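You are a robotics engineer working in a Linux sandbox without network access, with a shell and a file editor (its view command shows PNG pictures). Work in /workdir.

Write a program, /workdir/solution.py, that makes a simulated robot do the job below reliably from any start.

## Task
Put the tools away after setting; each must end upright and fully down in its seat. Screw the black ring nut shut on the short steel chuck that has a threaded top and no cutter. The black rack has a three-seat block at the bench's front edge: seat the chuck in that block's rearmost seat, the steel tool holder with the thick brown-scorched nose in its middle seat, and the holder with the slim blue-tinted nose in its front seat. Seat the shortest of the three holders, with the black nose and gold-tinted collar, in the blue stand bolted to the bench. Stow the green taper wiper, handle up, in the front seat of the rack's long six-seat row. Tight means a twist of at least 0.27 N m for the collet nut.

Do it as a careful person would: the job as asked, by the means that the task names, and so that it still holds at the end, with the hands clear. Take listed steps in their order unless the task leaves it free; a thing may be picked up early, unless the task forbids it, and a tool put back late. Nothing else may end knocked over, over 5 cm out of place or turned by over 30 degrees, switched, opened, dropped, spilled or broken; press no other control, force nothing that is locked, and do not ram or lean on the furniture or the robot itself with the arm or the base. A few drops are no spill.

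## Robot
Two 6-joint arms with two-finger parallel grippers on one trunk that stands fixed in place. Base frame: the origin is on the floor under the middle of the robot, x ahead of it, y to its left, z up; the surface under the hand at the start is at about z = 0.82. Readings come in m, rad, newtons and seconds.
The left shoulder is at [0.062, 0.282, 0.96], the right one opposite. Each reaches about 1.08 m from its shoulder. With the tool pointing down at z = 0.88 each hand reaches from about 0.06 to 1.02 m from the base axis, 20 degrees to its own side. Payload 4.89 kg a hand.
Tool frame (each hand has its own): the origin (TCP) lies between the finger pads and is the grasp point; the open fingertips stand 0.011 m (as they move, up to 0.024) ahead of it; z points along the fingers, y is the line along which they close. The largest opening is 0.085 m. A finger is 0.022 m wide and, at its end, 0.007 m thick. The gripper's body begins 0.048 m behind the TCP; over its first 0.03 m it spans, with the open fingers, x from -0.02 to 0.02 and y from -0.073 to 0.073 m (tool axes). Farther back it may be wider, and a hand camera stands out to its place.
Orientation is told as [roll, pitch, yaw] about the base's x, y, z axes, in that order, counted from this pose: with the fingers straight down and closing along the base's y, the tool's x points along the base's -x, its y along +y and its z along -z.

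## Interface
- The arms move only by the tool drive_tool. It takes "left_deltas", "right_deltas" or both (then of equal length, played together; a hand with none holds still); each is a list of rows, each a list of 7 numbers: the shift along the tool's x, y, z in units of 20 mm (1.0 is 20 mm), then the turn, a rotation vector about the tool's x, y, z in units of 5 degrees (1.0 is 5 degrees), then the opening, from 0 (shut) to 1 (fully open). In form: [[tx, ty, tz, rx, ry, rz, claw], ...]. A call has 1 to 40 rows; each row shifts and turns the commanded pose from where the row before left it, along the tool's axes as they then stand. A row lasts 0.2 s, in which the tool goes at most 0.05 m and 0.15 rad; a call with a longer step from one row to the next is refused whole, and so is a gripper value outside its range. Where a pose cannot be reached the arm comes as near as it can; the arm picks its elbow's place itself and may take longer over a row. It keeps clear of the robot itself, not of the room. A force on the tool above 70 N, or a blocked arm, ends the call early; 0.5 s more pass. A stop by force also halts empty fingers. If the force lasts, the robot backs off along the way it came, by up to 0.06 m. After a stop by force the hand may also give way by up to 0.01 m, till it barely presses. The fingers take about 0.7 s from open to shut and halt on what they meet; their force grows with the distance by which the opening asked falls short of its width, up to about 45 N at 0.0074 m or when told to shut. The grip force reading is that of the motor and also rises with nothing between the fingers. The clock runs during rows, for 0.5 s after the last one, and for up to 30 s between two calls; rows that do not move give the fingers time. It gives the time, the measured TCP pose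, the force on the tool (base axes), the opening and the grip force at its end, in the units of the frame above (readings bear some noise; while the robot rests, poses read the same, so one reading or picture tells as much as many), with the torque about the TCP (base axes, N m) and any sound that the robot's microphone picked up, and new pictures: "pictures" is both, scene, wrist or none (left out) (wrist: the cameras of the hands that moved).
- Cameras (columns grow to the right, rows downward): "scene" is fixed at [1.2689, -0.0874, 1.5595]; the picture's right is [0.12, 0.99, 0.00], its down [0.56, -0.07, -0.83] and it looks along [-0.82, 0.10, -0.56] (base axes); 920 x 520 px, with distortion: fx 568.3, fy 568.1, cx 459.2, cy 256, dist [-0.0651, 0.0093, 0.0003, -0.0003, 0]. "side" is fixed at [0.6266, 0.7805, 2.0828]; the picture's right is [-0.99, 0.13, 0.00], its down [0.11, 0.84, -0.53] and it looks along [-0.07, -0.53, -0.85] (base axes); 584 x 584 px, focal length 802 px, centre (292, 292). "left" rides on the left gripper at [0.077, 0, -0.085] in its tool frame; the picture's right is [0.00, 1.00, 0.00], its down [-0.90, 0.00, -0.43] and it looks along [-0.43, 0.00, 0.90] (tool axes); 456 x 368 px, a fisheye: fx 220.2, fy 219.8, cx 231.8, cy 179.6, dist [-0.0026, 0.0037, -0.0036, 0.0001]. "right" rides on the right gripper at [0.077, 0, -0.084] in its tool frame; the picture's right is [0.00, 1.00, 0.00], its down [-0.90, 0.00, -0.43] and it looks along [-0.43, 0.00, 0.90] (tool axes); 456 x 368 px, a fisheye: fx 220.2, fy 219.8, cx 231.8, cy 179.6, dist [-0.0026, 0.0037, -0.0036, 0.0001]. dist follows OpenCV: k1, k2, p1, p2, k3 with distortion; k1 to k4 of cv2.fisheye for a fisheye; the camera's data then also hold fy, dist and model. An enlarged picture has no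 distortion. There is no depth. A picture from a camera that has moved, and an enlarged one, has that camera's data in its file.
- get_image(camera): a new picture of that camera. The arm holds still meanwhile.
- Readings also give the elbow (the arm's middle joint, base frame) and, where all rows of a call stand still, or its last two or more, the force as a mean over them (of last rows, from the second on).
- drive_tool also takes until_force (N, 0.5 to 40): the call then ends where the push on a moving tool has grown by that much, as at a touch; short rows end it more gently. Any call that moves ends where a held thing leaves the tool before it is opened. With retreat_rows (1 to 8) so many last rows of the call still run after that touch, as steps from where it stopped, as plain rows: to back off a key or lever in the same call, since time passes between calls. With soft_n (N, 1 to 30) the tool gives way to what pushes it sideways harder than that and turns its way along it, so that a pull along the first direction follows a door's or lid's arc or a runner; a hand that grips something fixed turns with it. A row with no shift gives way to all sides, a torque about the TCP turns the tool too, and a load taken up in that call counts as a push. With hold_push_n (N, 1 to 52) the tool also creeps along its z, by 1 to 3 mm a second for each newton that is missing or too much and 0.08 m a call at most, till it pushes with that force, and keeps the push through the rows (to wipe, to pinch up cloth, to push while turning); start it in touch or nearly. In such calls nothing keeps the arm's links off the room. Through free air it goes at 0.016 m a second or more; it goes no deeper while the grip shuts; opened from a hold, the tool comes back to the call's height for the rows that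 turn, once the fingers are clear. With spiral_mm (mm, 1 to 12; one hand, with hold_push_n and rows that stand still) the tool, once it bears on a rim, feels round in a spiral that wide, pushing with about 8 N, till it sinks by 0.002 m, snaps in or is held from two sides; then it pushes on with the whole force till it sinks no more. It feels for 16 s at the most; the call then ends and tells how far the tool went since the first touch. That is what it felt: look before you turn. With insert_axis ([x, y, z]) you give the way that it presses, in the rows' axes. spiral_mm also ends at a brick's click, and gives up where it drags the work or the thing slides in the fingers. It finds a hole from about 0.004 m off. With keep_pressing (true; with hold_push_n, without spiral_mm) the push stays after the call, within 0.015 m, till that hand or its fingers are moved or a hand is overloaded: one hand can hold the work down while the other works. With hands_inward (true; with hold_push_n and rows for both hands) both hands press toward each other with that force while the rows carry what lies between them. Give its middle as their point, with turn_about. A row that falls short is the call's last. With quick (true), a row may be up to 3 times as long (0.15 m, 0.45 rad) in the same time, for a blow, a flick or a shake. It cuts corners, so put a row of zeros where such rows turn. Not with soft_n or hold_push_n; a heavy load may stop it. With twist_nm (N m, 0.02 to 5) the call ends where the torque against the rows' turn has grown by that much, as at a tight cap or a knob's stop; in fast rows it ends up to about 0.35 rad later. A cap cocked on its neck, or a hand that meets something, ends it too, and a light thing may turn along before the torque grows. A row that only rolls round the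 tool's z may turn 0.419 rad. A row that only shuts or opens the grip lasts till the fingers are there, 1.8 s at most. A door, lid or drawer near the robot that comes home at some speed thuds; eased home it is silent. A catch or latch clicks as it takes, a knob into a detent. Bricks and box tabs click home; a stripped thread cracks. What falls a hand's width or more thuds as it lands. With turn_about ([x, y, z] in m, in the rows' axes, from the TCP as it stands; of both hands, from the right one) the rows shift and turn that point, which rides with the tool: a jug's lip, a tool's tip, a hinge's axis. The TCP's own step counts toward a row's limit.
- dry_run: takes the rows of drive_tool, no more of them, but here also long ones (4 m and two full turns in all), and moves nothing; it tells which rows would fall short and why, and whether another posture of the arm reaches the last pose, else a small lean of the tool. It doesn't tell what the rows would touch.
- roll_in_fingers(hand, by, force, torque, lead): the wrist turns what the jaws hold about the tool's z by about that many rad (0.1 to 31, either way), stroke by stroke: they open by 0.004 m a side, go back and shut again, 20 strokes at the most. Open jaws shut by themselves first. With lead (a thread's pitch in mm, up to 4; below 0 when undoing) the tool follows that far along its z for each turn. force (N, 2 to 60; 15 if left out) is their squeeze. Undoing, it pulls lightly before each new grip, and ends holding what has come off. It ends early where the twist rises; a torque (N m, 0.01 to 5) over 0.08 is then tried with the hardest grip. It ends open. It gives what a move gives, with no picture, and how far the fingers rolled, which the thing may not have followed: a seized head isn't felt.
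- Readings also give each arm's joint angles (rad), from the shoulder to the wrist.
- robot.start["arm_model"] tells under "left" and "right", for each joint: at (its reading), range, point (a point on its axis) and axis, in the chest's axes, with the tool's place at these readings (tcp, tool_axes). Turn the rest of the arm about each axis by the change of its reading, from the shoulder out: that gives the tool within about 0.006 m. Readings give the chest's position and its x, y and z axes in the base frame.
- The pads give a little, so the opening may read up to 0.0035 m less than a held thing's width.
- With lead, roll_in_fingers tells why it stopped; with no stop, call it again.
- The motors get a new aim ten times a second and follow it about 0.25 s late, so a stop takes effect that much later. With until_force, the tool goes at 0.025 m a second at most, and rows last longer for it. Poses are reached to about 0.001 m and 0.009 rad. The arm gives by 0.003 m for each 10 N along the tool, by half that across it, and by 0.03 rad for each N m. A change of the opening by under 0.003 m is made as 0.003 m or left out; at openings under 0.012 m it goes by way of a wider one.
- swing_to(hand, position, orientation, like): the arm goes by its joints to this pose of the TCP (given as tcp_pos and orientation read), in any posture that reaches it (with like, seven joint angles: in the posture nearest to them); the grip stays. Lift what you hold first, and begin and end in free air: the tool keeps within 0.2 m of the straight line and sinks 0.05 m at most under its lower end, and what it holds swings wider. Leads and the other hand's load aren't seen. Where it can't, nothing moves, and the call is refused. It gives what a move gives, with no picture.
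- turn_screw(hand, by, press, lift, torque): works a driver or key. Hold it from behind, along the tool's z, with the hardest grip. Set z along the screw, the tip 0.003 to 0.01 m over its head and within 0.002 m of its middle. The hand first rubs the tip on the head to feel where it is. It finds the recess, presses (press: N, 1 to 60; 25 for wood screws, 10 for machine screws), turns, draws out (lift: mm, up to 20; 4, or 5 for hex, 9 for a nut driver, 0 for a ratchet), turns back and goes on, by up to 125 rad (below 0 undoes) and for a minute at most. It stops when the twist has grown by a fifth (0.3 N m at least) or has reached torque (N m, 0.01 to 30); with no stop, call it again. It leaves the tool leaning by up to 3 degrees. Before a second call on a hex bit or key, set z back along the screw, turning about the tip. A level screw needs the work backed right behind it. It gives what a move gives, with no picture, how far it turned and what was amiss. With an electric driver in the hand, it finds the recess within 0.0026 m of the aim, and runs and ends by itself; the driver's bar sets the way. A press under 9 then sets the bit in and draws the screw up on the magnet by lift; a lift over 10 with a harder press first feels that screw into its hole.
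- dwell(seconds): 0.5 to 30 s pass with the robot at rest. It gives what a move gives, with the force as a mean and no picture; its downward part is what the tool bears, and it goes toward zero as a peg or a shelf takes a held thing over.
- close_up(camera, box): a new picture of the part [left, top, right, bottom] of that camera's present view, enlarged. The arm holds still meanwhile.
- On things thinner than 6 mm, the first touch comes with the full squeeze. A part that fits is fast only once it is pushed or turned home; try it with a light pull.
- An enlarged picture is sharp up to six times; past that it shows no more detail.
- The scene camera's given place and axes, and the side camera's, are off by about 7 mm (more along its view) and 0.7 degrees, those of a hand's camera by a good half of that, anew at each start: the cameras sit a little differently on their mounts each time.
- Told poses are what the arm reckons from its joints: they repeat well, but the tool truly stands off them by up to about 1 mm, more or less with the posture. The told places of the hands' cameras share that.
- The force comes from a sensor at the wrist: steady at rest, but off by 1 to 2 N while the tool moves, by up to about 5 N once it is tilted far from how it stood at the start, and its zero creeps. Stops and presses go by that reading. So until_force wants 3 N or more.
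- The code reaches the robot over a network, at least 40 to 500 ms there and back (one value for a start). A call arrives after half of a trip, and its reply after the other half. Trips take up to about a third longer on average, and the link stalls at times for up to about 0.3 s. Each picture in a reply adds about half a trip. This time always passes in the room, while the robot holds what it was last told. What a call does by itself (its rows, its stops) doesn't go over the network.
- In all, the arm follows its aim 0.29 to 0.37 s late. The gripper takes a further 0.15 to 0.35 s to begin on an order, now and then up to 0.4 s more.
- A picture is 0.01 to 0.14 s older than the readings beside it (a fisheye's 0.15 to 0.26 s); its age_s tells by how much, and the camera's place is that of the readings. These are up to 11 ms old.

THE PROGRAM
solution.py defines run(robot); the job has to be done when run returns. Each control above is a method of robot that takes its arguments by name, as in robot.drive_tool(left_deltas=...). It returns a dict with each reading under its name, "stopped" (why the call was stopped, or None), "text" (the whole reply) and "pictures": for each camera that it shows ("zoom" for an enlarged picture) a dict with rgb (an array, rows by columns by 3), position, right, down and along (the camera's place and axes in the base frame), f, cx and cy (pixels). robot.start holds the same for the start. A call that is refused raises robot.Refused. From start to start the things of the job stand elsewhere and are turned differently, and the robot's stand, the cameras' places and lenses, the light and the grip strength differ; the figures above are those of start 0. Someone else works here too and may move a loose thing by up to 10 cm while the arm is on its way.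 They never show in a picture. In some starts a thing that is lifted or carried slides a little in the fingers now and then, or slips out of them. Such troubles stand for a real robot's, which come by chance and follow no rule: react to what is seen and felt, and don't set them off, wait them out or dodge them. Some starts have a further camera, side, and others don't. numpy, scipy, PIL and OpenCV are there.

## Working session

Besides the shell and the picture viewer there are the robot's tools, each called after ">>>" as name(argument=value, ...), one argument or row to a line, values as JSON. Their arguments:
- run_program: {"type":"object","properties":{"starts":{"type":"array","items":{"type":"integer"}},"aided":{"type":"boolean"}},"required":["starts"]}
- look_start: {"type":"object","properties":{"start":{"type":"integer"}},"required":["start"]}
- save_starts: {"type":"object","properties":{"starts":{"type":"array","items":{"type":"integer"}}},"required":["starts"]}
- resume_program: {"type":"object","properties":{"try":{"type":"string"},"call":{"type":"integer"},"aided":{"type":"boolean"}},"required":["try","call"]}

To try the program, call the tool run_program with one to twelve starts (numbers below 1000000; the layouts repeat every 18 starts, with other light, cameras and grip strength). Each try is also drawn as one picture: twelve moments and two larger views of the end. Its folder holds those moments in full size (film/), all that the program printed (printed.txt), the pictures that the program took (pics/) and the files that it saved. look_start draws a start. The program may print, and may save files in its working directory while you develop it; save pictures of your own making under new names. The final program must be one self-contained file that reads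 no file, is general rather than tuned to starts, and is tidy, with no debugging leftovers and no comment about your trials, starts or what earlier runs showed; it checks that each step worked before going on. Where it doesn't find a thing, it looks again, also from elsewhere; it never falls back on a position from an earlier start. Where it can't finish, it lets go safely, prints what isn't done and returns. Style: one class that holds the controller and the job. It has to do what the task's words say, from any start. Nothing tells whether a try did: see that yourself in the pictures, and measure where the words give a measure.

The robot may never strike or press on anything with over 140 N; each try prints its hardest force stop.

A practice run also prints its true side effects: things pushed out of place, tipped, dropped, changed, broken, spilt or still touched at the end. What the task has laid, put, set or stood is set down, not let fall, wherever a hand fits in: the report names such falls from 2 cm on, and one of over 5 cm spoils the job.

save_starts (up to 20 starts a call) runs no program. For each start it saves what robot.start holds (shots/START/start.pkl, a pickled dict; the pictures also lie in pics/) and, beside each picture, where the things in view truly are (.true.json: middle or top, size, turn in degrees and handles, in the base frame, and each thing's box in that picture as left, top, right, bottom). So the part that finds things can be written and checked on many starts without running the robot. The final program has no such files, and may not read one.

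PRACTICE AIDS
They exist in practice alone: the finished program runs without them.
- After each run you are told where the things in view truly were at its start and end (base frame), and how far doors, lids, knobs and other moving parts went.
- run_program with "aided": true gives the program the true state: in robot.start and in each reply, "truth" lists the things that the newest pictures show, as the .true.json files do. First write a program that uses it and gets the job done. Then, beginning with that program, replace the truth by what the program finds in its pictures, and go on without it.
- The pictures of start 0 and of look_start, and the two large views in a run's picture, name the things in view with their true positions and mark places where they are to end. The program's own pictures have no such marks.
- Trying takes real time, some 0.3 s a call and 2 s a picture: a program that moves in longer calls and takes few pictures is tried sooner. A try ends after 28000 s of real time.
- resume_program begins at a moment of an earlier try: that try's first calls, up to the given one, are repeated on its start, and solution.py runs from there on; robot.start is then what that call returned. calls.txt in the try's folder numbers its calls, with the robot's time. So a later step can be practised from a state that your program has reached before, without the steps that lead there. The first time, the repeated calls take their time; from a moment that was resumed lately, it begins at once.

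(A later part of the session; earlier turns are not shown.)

```bash
cd /workdir; ls; wc -l src/*.py; cat dev/build.sh; cat src/a_head.py src/b_kin.py
```

```text
__pycache__
dev
pics
runs
shots
solution.py
src
start0
tmp
   15 src/a_head.py
  110 src/b_kin.py
  263 src/c_vis.py
  214 src/d_things.py
  473 src/e_class.py
  442 src/f_job.py
 1517 total
#!/bin/bash
cd /workdir; cat src/[a-f]_*.py "$@" > solution.py; python -m py_compile solution.py && python -m pyflakes solution.py 2>/dev/null | head
"""Screws the collet nut onto the chuck and puts the chuck, three tool holders and the taper wiper away."""
from itertools import product
from types import SimpleNamespace

import cv2
import numpy as np
from scipy.spatial import cKDTree
from scipy.spatial.transform import Rotation

HANDS = ('left', 'right')
UP = np.array([0., 0., 1.])
DEG = np.pi / 180
MAX_GAP = 0.085
BENCH = 0.82
RACK_TOP = BENCH + 0.2185


# ---------------------------------------------------------------- poses and the robot's shape
# A pose is [x, y, z, roll, pitch, yaw], as the robot reads it.

def unit(v):
    return v / (np.linalg.norm(v, axis=-1, keepdims=True) + 1e-12)


def wrap(angle):
    return (angle + np.pi) % (2 * np.pi) - np.pi


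def heading(angle):
    return np.stack([np.cos(angle), np.sin(angle), 0 * angle], -1)


def tool_pose(point, yaw, tilt=0.):
    """The fingers point down, leaning forward along the yaw by the tilt, with the camera behind them."""
    return np.array([*point, 0., -tilt, yaw])


def tool_axes(pose):
    return Rotation.from_euler('xyz', pose[..., 3:]).as_matrix() * [-1, 1, -1]


def pose_of(point, axes):
    return np.concatenate([point, Rotation.from_matrix(axes * [-1, 1, -1]).as_euler('xyz')], -1)


def shifted(pose, by):
    return pose + np.concatenate([by, np.zeros_like(by)], -1)


def backed(pose, distance):
    return shifted(pose, -distance * tool_axes(pose)[..., 2])


def chain(a, b, count):
    return np.linspace(np.asarray(a, float), np.asarray(b, float), count)


def hand_spheres(gap):
    """Spheres [x, y, z, radius] in the tool frame that cover the gripper, its camera and the wrist."""
    out = gap / 2
    knuckle = -0.0835 + np.sqrt(0.0575 ** 2 - (out - 0.0055) ** 2)
    joint = np.array([0, out + 0.0257, knuckle, 0.011])
    finger = np.vstack([
        chain([0.007, out + 0.004, knuckle + 0.017, 0.004], [0.007, out + 0.004, knuckle + 0.047, 0.004], 4),
        chain([0.005, out + 0.011, knuckle + 0.016, 0.008], joint, 2),
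        chain(joint, [0, 0.06, knuckle - 0.047, 0.011], 3)[1:],
        chain([0.012, 0.013, -0.077, 0.007], [0.012, out + 0.008, knuckle + 0.0065, 0.007], 4)])
    finger = np.vstack([finger, finger[finger[:, 0] > 0] * [-1, 1, 1, 1]])
    return np.vstack([finger, finger * [1, -1, 1, 1],
                      chain([0, 0, -0.1, 0.0375], [0, 0, -0.27, 0.044], 7),
                      chain([-0.038, 0, -0.092, 0.02], [-0.038, 0, -0.108, 0.02], 2),
                      chain([0.082, 0, -0.096, 0.022], [0.045, 0, -0.12, 0.016], 3)])


def arm_of(model, chest):
    """Base point, sideways offsets and link lengths of an arm, from the robot's model of it."""
    point, axis = np.array(model['point']), np.array(model['axis'])
    return SimpleNamespace(
        base=point[0] + chest, shoulder=(point[1] - point[0]) @ axis[1], offset=(point[6] - point[0]) @ axis[1],
        upper=np.linalg.norm(np.cross(point[3] - point[1], axis[1])),
        fore=np.linalg.norm(np.cross(point[4] - point[3], axis[1])),
        wrist=abs((point[6] - point[5]) @ axis[5]), hand=abs((model['tcp'] - point[5]) @ axis[6]))


def posture(arm, poses):
    """For each pose: the arm's azimuth, how far it is from its limits (m, below 0 beyond), and spheres on its links."""
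    axes = tool_axes(poses)
    centre = poses[:, :3] - arm.hand * axes[:, :, 2]
    out = centre - arm.base
    radius = np.maximum(np.hypot(out[:, 0], out[:, 1]), 0.15)
    azimuth = np.arctan2(out[:, 1], out[:, 0]) - np.arcsin(arm.offset / radius)
    normal = heading(azimuth + np.pi / 2)
    back = unit(np.cross(normal, axes[:, :, 2]))
    inner = centre + arm.wrist * back
    wrist = inner - arm.offset * normal
    reach = np.linalg.norm(wrist - arm.base, axis=1)
    along = unit(wrist - arm.base)
    ahead = (arm.upper ** 2 - arm.fore ** 2 + reach ** 2) / (2 * reach)
    aside = np.sqrt(np.maximum(arm.upper ** 2 - ahead ** 2, 0))
    elbow = arm.base + ahead[:, None] * along + aside[:, None] * np.cross(along, normal)
    roll = np.arccos(np.clip((back * axes[:, :, 0]).sum(1), -1, 1))
    spare = np.min([arm.upper + arm.fore - 0.004 - reach, reach - 0.14, radius - 0.18, (2.98 - roll) * 0.1], axis=0)
    links = [(elbow + arm.shoulder * normal, elbow, 0.065, 3), (elbow, wrist, 0.048, 9),
             (wrist, inner, 0.05, 4), (inner + 0.015 * back, centre, 0.048, 3)]
    spheres = [np.pad(chain(a, b, count), ((0, 0), (0, 0), (0, 1)), constant_values=size)
               for a, b, size, count in links]
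    return azimuth, spare, np.vstack(spheres).transpose(1, 0, 2)


def between(a, b, step, turn, ease=False):
    """Poses from a (left out) to b, at most a step and a turn apart; with ease they start and end slowly."""
    count = max(np.linalg.norm(b[:3] - a[:3]) / step, np.abs(b[3:] - a[3:]).sum() / turn, 1e-6)
    weights = np.ones(int(np.ceil(count)))
    if ease and count > 0.5:
        ramp = np.arange(1, len(weights) + 3)
        weights = np.minimum(np.minimum(ramp, ramp[::-1]), 3)
    return a + (np.cumsum(weights) / weights.sum())[:, None] * (b - a)


def rows_of(poses, claw):
    """The rows of drive_tool that lead from the first pose through the others."""
    axes = tool_axes(poses)
    shift = np.einsum('nij,ni->nj', axes[:-1], np.diff(poses[:, :3], axis=0))
    turn = Rotation.from_matrix(axes[:-1].transpose(0, 2, 1) @ axes[1:]).as_rotvec(degrees=True)
    return np.c_[shift / 0.02, turn / 5, np.full(len(shift), claw)].tolist()
```

```bash
cd /workdir; cat src/e_class.py
```

```text
# ---------------------------------------------------------------- the job

HOLDERS = ('brown', 'blue', 'black')
ORDER = ('chuck', *HOLDERS, 'wiper')
WORDS = {'nut': 'the collet nut', 'bare chuck': 'the chuck', 'chuck': 'the chuck', 'brown': 'the brown-nosed holder',
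         'blue': 'the blue-nosed holder', 'black': 'the black-nosed holder', 'wiper': 'the taper wiper'}
# Where an upright thing is gripped: height over its foot (m), and the leans of the tool (degrees) that clear its top.
GRIPS = {'nut': (0.024, [0]), 'chuck': (0.084, [0, 15, 30]), 'brown': (0.100, [45]), 'blue': (0.117, [45]),
         'black': (0.084, [45]), 'wiper': (0.090, [0, 15, 30, 45])}
# Where a fallen thing is gripped: how far short of its axis the tool stops, and heights over its foot (m).
# The first height is the one to lift it by; the others only serve to drag it.
FALLEN_GRIPS = {'nut': (0.01, [0.017]), 'wiper': (0.006, [0.093, 0.062, 0.034, 0.012]),
                'chuck': (0, [0.047, 0.014, 0.094]), **dict.fromkeys(HOLDERS, (0, [0.047, 0.014, 0.085, 0.1]))}
# The rack as boxes, from the bench under its front seat: seat blocks, frame, and two legs with their feet.
RACK = [((-0.05, -0.044, 0.09), (0.7, 0.2, 0.2185)), ((-0.06, -0.052, 0.072), (0.7, 0.2, 0.105)),
        ((-0.052, -0.052, 0), (-0.008, -0.008, 0.07)), ((-0.068, -0.068, 0), (0.006, 0.006, 0.008)),
        ((0.388, -0.052, 0), (0.432, -0.008, 0.07)), ((0.372, -0.068, 0), (0.446, 0.006, 0.008))]
PARKED = {'left': tool_pose([0.35, 0.58, 1.33], 0), 'right': tool_pose([0.3, -0.52, 1.27], 0)}
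STANDOFF = 0.1                              # from how far the hand comes in along its fingers
SEAT_DEPTH = 0.031
STAND_TOP = BENCH + 0.044
NUT_ON_THREAD, NUT_SHUT = 0.086, 0.083      # the nut's foot over the chuck's, before and after screwing
FINGERTIPS = 0.0235                         # how far nearly shut fingers stand ahead of the TCP
TIGHT_ENOUGH, TIGHT = 0.31, 0.39            # N m: the least that is accepted, and the aim; 0.27 is asked for
FREE, CARRY, CREEP = (0.042, 0.14), (0.022, 0.08), (0.004, 0.03)        # metres and radians a row
NO_GRIP = (np.inf, None, None, None)
FOUND = 0.22
TRIES = 14


class ToolStower:
    """Drives the robot and does the job. A step that fails raises RuntimeError and is tried again from a new look."""

    def __init__(self, robot):
        self.robot = robot
        self.state = robot.start
        self.arms = {hand: arm_of(self.state['arm_model'][hand], self.state['chest position']) for hand in HANDS}
        self.hand = 'right'             # the hand at work; the other one is parked
        self.claw = dict.fromkeys(HANDS, 1.)
        self.mount = dict.fromkeys(HANDS, np.zeros(6))
        self.held = None                # the gripped thing, with its place in the tool frame
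        self.things = {}                # name -> place of the things that are not in the hand
        self.lost = {}                  # name -> where a thing left the fingers
        self.seats = {}                 # name -> middle of the rim of the seat that it belongs in
        self.turned = None              # how far the nut has been turned since it was set on the thread
        self.front = None               # the rack's front seat, from which the work area is measured out
        self.cells = self.heights = np.zeros(0)
        self.fixtures = np.zeros((1, 3))
        self.obstacles = cKDTree(self.fixtures)

    # ------------------------------------------------------------ readings

    @property
    def arm(self):
        return self.arms[self.hand]

    @property
    def pose(self):
        return self.unwound(np.r_[self.state[self.hand + '_tcp_pos'], self.state[self.hand + '_orientation']])

    @property
    def gap(self):
        return self.state[self.hand + '_finger_gap']

    @property
    def lift_force(self):
        return self.state[self.hand + '_contact_force'][2]

    @property
    def twist(self):
        return self.state[self.hand + '_wrist_torque'][2]

    def unwound(self, pose):
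        """The pose with its yaw counted the way round that the wrist can turn."""
        azimuth = posture(self.arm, pose[None])[0][0]
        return np.r_[pose[:5], azimuth + wrap(pose[5] - azimuth)]

    def held_thing(self, pose=None):
        """The gripped thing's place in the base frame, with the hand at this pose or where it is."""
        pose = self.pose if pose is None else pose
        axes = tool_axes(pose)
        return SimpleNamespace(name=self.held.name, foot=pose[:3] + axes @ self.held.foot, axis=axes @ self.held.axis)

    def note_held(self, thing):
        """Notes how a thing sits in the fingers."""
        axes = tool_axes(self.pose)
        self.held = SimpleNamespace(name=thing.name, foot=(thing.foot - self.pose[:3]) @ axes, axis=thing.axis @ axes,
                                    gap=self.gap)

    def pose_holding(self, point, turn=0., up=None):
        """The pose that sets the gripped thing on a point, turned about the vertical.

        The thing is upright, unless another direction of the tool frame is given that is to point up.
        """
        up = self.held.axis if up is None else up
        rise = self.held.axis @ up
        depth = drop_to(self.held.name, rise * UP) + rise * SHAPES[self.held.name].height / 2
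        axes = tool_axes(self.pose)
        axes = (Rotation.from_rotvec(turn * UP) * Rotation.from_rotvec(-lean_of(axes @ up))).as_matrix() @ axes
        return pose_of(point + depth * UP - axes @ middle_of(self.held), axes)

    # ------------------------------------------------------------ keeping clear

    def map_obstacles(self):
        """Gathers the rack, the clutter on the bench and the job's things into one cloud of points."""
        levels = np.arange(0.005, 0.4, 0.01)
        heights = cv2.erode(self.heights, np.ones((3, 3))).ravel()
        clutter = (self.cells.reshape(-1, 1, 3) + levels[:, None] * UP)[levels < heights[:, None]]
        things = [skin(thing.name, thing.foot, thing.axis) for thing in self.things.values()]
        self.obstacles = cKDTree(np.vstack([self.fixtures, clutter, *things]))

    def room(self, poses, gap=None, hand=None, loaded=True):
        """For each pose: how far (m, up to 0.04) each part of arm, hand and load stays from all that is known."""
        spheres = hand_spheres(self.claw[self.hand] * MAX_GAP if gap is None else gap)
        if self.held and loaded:
            load = skin(self.held.name, self.held.foot, self.held.axis)[::5]
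            spheres = np.vstack([hand_spheres(self.gap), np.c_[load, np.zeros(len(load))]])
        _, spare, links = posture(self.arms[hand or self.hand], poses)
        centres = np.hstack([poses[:, None, :3] + spheres[:, :3] @ tool_axes(poses).transpose(0, 2, 1), links[..., :3]])
        distance = np.minimum(self.obstacles.query(centres, distance_upper_bound=0.11)[0], centres[..., 2] - BENCH + 0.002)
        room = np.minimum(distance - np.r_[spheres[:, 3], links[0, :, 3]], 0.04)
        return np.where(spare[:, None] < 0, -1, room), spare

    def awkwardness(self, poses, gap=None, hand=None, loaded=False):
        """A cost for each pose that grows near obstacles and near the arm's limits; infinite if it can't be taken."""
        room, spare = self.room(poses, gap, hand, loaded)
        tight = ramp(room, 0.03, 0) ** 3
        cost = 4 * tight.max(1) + 0.1 * tight.sum(1) + 2 * ramp(spare, 0.05, 0) + ramp(spare, 0.2, 0)
        return np.where(room.min(1) < 0.001, np.inf, cost)

    def route(self, goal):
        """The corners of the shortest of some simple ways to the goal that keeps clear."""
        start = self.pose
        ways = [] if self.held else [[start, goal]]
        for rise, pull in product((0, 0.02, 0.05, 0.08, 0.12, 0.16, 0.22, 0.3), (0, 0.06, 0.15)):
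            top = max(start[2], goal[2]) + rise
            first, last = (shifted(np.r_[end[:2], top, end[3:]], pull * unit((self.arm.base - end[:3]) * [1, 1, 0]))
                           for end in (start, goal))
            ways += [[start, first, last, goal], [start, first, goal]] + [[start, last, goal]] * (not self.held)

        def length(way):
            """A load is best lifted straight up."""
            steps = np.diff(way, axis=0)[:, :3]
            return np.linalg.norm(steps, axis=1).sum() + 3 * bool(self.held) * np.linalg.norm(steps[0, :2])

        best, least = None, np.inf
        for way in sorted(ways, key=length):
            poses = np.vstack([start] + [between(a, b, 0.015, 0.15) for a, b in zip(way, way[1:])])
            room = self.room(poses)[0].min(1)
            wanted = np.minimum.reduce([np.full(len(poses), 0.025)] + [
                room[end] + 0.1 * np.linalg.norm(poses[:, :3] - poses[end, :3], axis=1) - 0.002 for end in (0, -1)])
            lack = (wanted - room).max()
            if lack <= 0:
                return way[1:]
            if lack < least and room[1:].min() > min(room[0], 0.003) - 0.002:
                best, least = way[1:], lack
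        if best is None:
            raise RuntimeError('no clear way for the arm')
        return best

    # ------------------------------------------------------------ moving

    def drive(self, rows, **options):
        """Plays rows with the working hand; tells whether they were stopped."""
        for first in range(0, len(rows), 40):
            self.state = self.robot.drive_tool(**{self.hand + '_deltas': rows[first:first + 40]}, **options)
            if self.state['stopped']:
                break
        if self.held and self.gap < self.held.gap - 0.005:
            raise RuntimeError(WORDS[self.held.name] + ' slipped in the fingers')
        return bool(self.state['stopped'])

    def still(self, count=1):
        return [[0., 0., 0., 0., 0., 0., self.claw[self.hand]]] * count

    def move(self, *corners, pace=None):
        """Goes straight from corner to corner, easing in and out; with a load it checks the grip at each corner."""
        pace = pace or (CARRY if self.held else FREE)
        corners = [self.pose] + [self.unwound(corner) for corner in corners]
        calls = [[]]
        for a, b in zip(corners, corners[1:]):
            if np.abs(b - a).max() > 1e-4:
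                rows = rows_of(np.vstack([a, between(a, b, *pace, ease=True)]), self.claw[self.hand])
                if self.held or len(calls[-1]) + len(rows) > 39:
                    calls.append([])
                calls[-1] += rows
        calls[-1] += self.still()
        for rows in calls:
            if rows and self.drive(rows):
                raise RuntimeError('a move was stopped: ' + self.state['stopped'])
        if np.linalg.norm((self.pose - corners[-1]) * [1, 1, 1, 0.2, 0.2, 0.2]) > 0.03:
            raise RuntimeError('the arm fell short of a pose')

    def settle(self, goal, error=0.001):
        """Goes straight to a pose and takes up what error is left."""
        goal = self.unwound(goal)
        for _ in range(3):
            if np.linalg.norm((self.pose - goal) * [1, 1, 1, 0.1, 0.1, 0.05]) > error:
                self.move(goal)

    def travel(self, goal):
        self.move(*self.route(self.unwound(goal)))

    def feel(self, goal, force, pace=CREEP):
        """Creeps straight toward a pose; tells whether a touch ended the move."""
        poses = np.vstack([self.pose, between(self.pose, self.unwound(goal), *pace)])
        return self.drive(rows_of(poses, self.claw[self.hand]), until_force=force)

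    def set_gap(self, gap):
        self.claw[self.hand] = float(min(gap / MAX_GAP, 1))
        if gap > 0:
            self.held = None
        self.drive(self.still())

    def take_hand(self, hand):
        if hand != self.hand:
            self.park()
            self.hand = hand

    def park(self):
        if np.linalg.norm(self.pose[:3] - PARKED[self.hand][:3]) > 0.02:
            self.travel(PARKED[self.hand])
        return True

    # ------------------------------------------------------------ looking

    def look(self):
        picture = self.robot.get_image(camera=self.hand)['pictures'][self.hand]
        view = make_view(picture, self.pose, self.gap, self.mount[self.hand])
        if self.front is not None:
            read_colours(view, self.area(0.01, (-0.06, -0.8), (0.4, -0.1)))
        return view

    def area(self, step, low=(-0.1, -0.95), high=(0.6, -0.03)):
        """Points on the bench beside the rack."""
        return grid(self.front[:2] + low, self.front[:2] + high, step, BENCH).reshape(-1, 3)

    def look_from(self, pose):
        """A view from this pose, or from the nearest that the arm can take; none if there is no such."""
        inward = unit((self.arm.base - pose[:3]) * [1, 1, 0])
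        poses = np.array([shifted(pose, pull * inward + rise * UP)
                          for rise in (0, 0.05, 0.1) for pull in (0, 0.02, 0.04, 0.07, 0.1, 0.14, 0.18, 0.23, -0.06)])
        room, spare = self.room(poses)
        good = (room.min(1) > 0.025) & (spare > 0.02)
        if not good.any():
            return []
        self.travel(poses[good.argmax()])
        return [self.look()]

    def aimed(self, target, distance, turn, tilt):
        """The pose whose camera sees the target over the fingers; the turn is counted from the arm's direction."""
        out = target - self.arm.base
        yaw = np.arctan2(out[1], out[0]) + turn * DEG
        axes = tool_axes(tool_pose(target, yaw, tilt * DEG))
        return tool_pose(target - axes @ (LENS + distance * unit(np.array([-0.2, 0, 1]))), yaw, tilt * DEG)

    def look_around(self, target, count=2, distance=0.3):
        """Views of a point from different sides, with the other hand if this one can't get them."""
        views = []
        for hand in sorted(HANDS, key=lambda hand: hand != self.hand):
            if len(views) == count:
                break
            self.take_hand(hand)
            poses = np.array([self.unwound(self.aimed(target, distance, turn, tilt))
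                              for turn in range(-150, 151, 25) for tilt in (5, 20, 35, 50)])
            eyes = poses[:, :3] + tool_axes(poses) @ LENS
            sight = self.obstacles.query(target + chain(0.3, 0.9, 16)[:, None, None] * (eyes - target))[0].min(0)
            cost = self.awkwardness(poses) + 3 * ramp(sight, 0.035, 0.01) + np.abs(poses[:, 4] + 20 * DEG)
            while len(views) < count and np.isfinite(cost).any():
                best = np.argmin(cost + 0.3 * np.abs(poses[:, 5] - self.pose[5]))
                self.travel(poses[best])
                views.append(self.look())
                cost = cost + 6 * ramp(np.linalg.norm(eyes - eyes[best], axis=1), 0.2, 0.05)
                cost[best] = np.inf
        self.carve(views)
        return views

    def overview(self, far=False):
        """Views of the whole work area, or of its far part."""
        self.take_hand('right')
        self.set_gap(MAX_GAP)
        stations = ([(0.2, -0.7, 20), (0.25, -0.42, 20), (0.22, -0.2, 25), (0.1, -0.3, 40)] if far else
                    [(0.1, -0.23, 0), (0.14, -0.43, 0), (0.12, -0.66, 0), (-0.07, -0.58, 20), (-0.07, -0.28, 20)])
        views = [view for x, y, tilt in stations
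                 for view in self.look_from(tool_pose(self.front + [x, y, 0.17], 0, tilt * DEG))]
        self.carve(views)
        return views

    def carve(self, views):
        if self.heights.size and views:
            heights = carve(views, self.cells.reshape(-1, 3)).reshape(self.heights.shape)
            self.heights = np.minimum(self.heights, heights)

    def others(self, name):
        return [thing for other, thing in self.things.items() if other not in (name, 'bare chuck')]

    def find_upright(self, views, name, feet):
        thing = search(views, name, feet, UP + 0 * feet, (0.005, 1e-4, 1e-4))
        return thing if thing and thing.score > FOUND else None

    def find_anyhow(self, views, name, points):
        """A thing that stands or lies on one of these points, or sits in or on a seat or on the chuck."""
        points = points[points[:, 0] > self.front[0] - 0.075]
        perches = [rim - depth * UP for rim in self.seats.values() for depth in (0, SEAT_DEPTH)]
        if name == 'nut':
            perches += [self.floor('black') + height * UP for height in (NUT_ON_THREAD, SHAPES['bare chuck'].height)]
        feet = np.vstack([points, *(grid(perch - 0.018, perch + 0.018, 0.003, perch[2]).reshape(-1, 3)
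                                    for perch in perches)])
        upright = search(views, name, feet, UP + 0 * feet, (0.005, 0.003, 0.03), self.others(name))
        if upright and upright.score > 1.4 * FOUND and name != 'nut':
            return upright
        fallen = search(views, name, *fallen_places(views, name, points), (0.008, 0.008, 0.15), self.others(name))
        best = max(filter(None, (upright, fallen)), key=lambda thing: thing.score, default=None)
        return best if best and best.score > FOUND else None

    def by_rack(self, points, margin):
        return (points[..., 1] > self.front[1] - 0.052 - margin) & (points[..., 0] > self.front[0] - 0.06 - margin)

    def find_near(self, views, name, points):
        """Looks for a thing over these points of the bench: on the bench, under the rack, on low things or the rack."""
        raised = np.vstack([points + 0.013 * UP, points + 0.028 * UP,
                            points[self.by_rack(points, 0)] + (RACK_TOP - BENCH) * UP])
        return (self.find_anyhow(views, name, points)
                or self.find_anyhow([covered(view, self.fixtures) for view in views], name,
                                    points[self.by_rack(points, 0.1)])
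                or self.find_anyhow(views, name, raised))

    def wider_looks(self):
        """Set after set of views in which to find a thing that is not where it was."""
        yield self.overview()
        for back in (0.08, 0.22):
            yield self.look_around(np.r_[self.front[:2] + [back, -0.02], BENCH + 0.03])
        yield self.overview(far=True)
        yield self.look_around(self.front + [0.15, 0.08, 0])
        yield self.overview()

    def locate(self, name):
        """Finds a thing from close by, starting where it was last seen and widening the search if it isn't there."""
        fell = name not in self.things
        near = self.lost.get(name, self.front + [0.1, -0.4, -0.17]) if fell else middle_of(self.things[name])
        looks = self.wider_looks()
        while True:
            for _ in range(3):
                views = self.look_around(near)
                points = grid(near - 0.17, near + 0.17, 0.003, BENCH).reshape(-1, 3)
                thing = views and self.find_near(views, name, points)
                if not thing:
                    break
                thing = self.things[name] = at_rest(thing)
                self.follow_others(views, name, fell)
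                moved, near = np.linalg.norm(middle_of(thing) - near), middle_of(thing)
                if moved < 0.06:
                    return thing
            for views in filter(None, looks):
                self.follow_others(views, name, fell)
                thing = self.find_near(views, name, self.area(0.004, high=(0.6, 0.25)))
                if thing:
                    near = middle_of(thing)
                    break
            else:
                self.things.pop(name, None)
                raise LookupError(WORDS[name] + ' was not found')

    def follow_others(self, views, name, fell):
        """Notes where the other loose things in these views are now; one that fell may have knocked them over."""
        for other, thing in self.things.items():
            if other != name and thing.foot[2] < BENCH + 0.005 and thing.axis[2] > 0.9:
                feet = grid(thing.foot - 0.12, thing.foot + 0.12, 0.004, BENCH).reshape(-1, 3)
                now = self.find_upright(views, other, feet) or fell and self.find_anyhow(views, other, feet)
                if now and now.score > 1.3 * FOUND and np.linalg.norm(now.foot - thing.foot) > 0.008:
                    self.things[other] = now
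        self.map_obstacles()

    def look_at_held(self):
        """Measures how the gripped thing sits in the fingers now; gives the view."""
        view = self.look()
        thing, grip, closing = self.held_thing(), self.pose[:3], tool_axes(self.pose)[:, 1]
        shape, across = SHAPES[thing.name], np.cross(closing, thing.axis)
        height = (grip - thing.foot) @ thing.axis
        slides = np.arange(-0.09, 0.011, 0.001)
        misfit = np.abs(width_at(thing.name, height - slides) - self.gap)
        slides = slides[(misfit < misfit.min() + 0.005) & (height - slides < shape.height + 0.022)]
        slide, swing = (part.ravel() for part in np.meshgrid(slides, np.arange(-20, 20.1, 0.6) * DEG))

        def place(slide, swing, aside=0., offset=0., roll=0.):
            turn = Rotation.from_rotvec(np.multiply.outer(swing, closing) + roll * across)
            foot = turn.apply(thing.foot - grip + np.multiply.outer(slide, thing.axis))
            return grip + foot + aside * across + offset * closing, turn.apply(thing.axis)

        feet, axes = place(slide, swing)
        scores = rough_scores([view], shape, feet, axes) - np.abs(slide) - 0.2 * np.abs(swing)
        results = []
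        for i in best_spots(feet, scores, 5, 0.003):
            x, matched, visible = fit(lambda x: [(view, shape, *place(*x))], [slide[i], swing[i], 0, 0, 0],
                                      [0.004, 0.05, 0.001, 0.0006, 0.006], (6, 3, 2))
            results.append((matched[0] / (visible[0] + 20) - abs(x[0]) - 0.2 * abs(x[1]), *x))
        score, *x = max(results)
        if score > 0.12:
            thing.foot, thing.axis = place(*x)
        self.note_held(thing)
        return view

    # ------------------------------------------------------------ learning the bench

    def find_rack(self):
        """A first idea of where the rack's front is."""
        start = self.robot.start
        views = [make_view(start['pictures'][hand], np.r_[start[hand + '_tcp_pos'], start[hand + '_orientation']],
                           MAX_GAP, self.mount[hand]) for hand in HANDS]
        self.take_hand('left')
        for x, y in ((0.55, 0.3), (0.55, 0.15), (0.55, 0.45), (0.4, 0.3), (0.7, 0.3)):
            views += self.look_from(tool_pose([x, y, 1.32], 0))
            rows = seat_rows(merged([find_rings(view) for view in views]))
            if len(rows) > 1:
                return np.r_[min(rows[0][0][0], rows[1][0][0]), rows[0][0][1:]]
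        raise RuntimeError('the rack was not found')

    def measure_rack(self, target, stations):
        """Calibrates the working hand's camera on the rack's rings; gives the short and the long row of seats."""
        views = []
        for further in (0, 0.05, 0.1):
            for turn, tilt, distance in stations:
                views += self.look_from(self.aimed(target + [further, 0, 0], distance + further, turn, tilt))
            self.mount[self.hand], rings = calibrate(views)
            rows = seat_rows(rings)
            if len(rows) > 1 and len(rows[0]) == 3 and abs(rows[0][0][0] - rows[1][0][0]) < 0.05:
                return views, rows[0], rows[1]
        raise RuntimeError("the rack's seats were not made out")

    def survey(self):
        """Finds the seats, the things of the job and whatever else stands on the bench."""
        front = self.find_rack()
        self.fixtures = grid(front - 0.06, front + [0.7, 0.22, 0], 0.015, RACK_TOP).reshape(-1, 3)
        self.obstacles = cKDTree(self.fixtures)
        views, block, row = self.measure_rack(front + [0.09, 0.02, 0], [
            (0, 0, 0.3), (-110, 0, 0.24), (-60, 30, 0.28), (0, 40, 0.25), (50, -20, 0.28), (120, 0, 0.24)])
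        self.seats = {'chuck': block[2], 'wiper': row[0]}
        self.take_hand('right')
        more, block, _ = self.measure_rack(block[0], [
            (120, 0, 0.26), (50, 10, 0.28), (0, 30, 0.3), (0, 45, 0.25), (-60, 25, 0.26), (-110, 0, 0.26)])
        self.seats.update(blue=block[0], brown=block[1])
        self.front = block[0]
        self.fixtures = np.vstack([solid(np.r_[self.front[:2], BENCH], *box) for box in RACK])
        self.obstacles = cKDTree(self.fixtures)
        views = [read_colours(view, self.area(0.01)) for view in views + more]

        seen = []
        for far in (False, True, False):
            seen = seen[-5:] + self.overview(far)
            views += seen
            for name in {'bare chuck', 'nut', 'wiper', *HOLDERS} - set(self.things):
                sunk = STAND_TOP - SEAT_DEPTH - BENCH if name == 'bare chuck' else 0
                thing = self.find_upright(seen, name, self.area(0.004) + sunk * UP)
                if thing:
                    self.things[name] = thing
            if len(self.things) == 6:
                break
        if 'bare chuck' not in self.things:
            raise RuntimeError('the stand with the chuck was not found')
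        stand = self.seats['black'] = np.r_[self.things['bare chuck'].foot[:2], STAND_TOP]
        plate = grid(stand - 0.056, stand + 0.056, 0.008, BENCH + 0.014).reshape(-1, 3)
        self.fixtures = np.vstack([self.fixtures, plate, skin('stand', stand, UP)])

        self.cells = grid(self.front[:2] - [0.07, 1], self.front[:2] + [0.6, -0.05], 0.01, BENCH)
        self.heights = np.full(self.cells.shape[:2], 0.4)
        self.carve(views)
        for thing in self.things.values():
            reach = {'nut': 0.05, 'bare chuck': 0.09}.get(thing.name, 0.062)
            self.heights[np.linalg.norm(self.cells[..., :2] - thing.foot[:2], axis=2) < reach] = 0
        self.map_obstacles()
        return True
```

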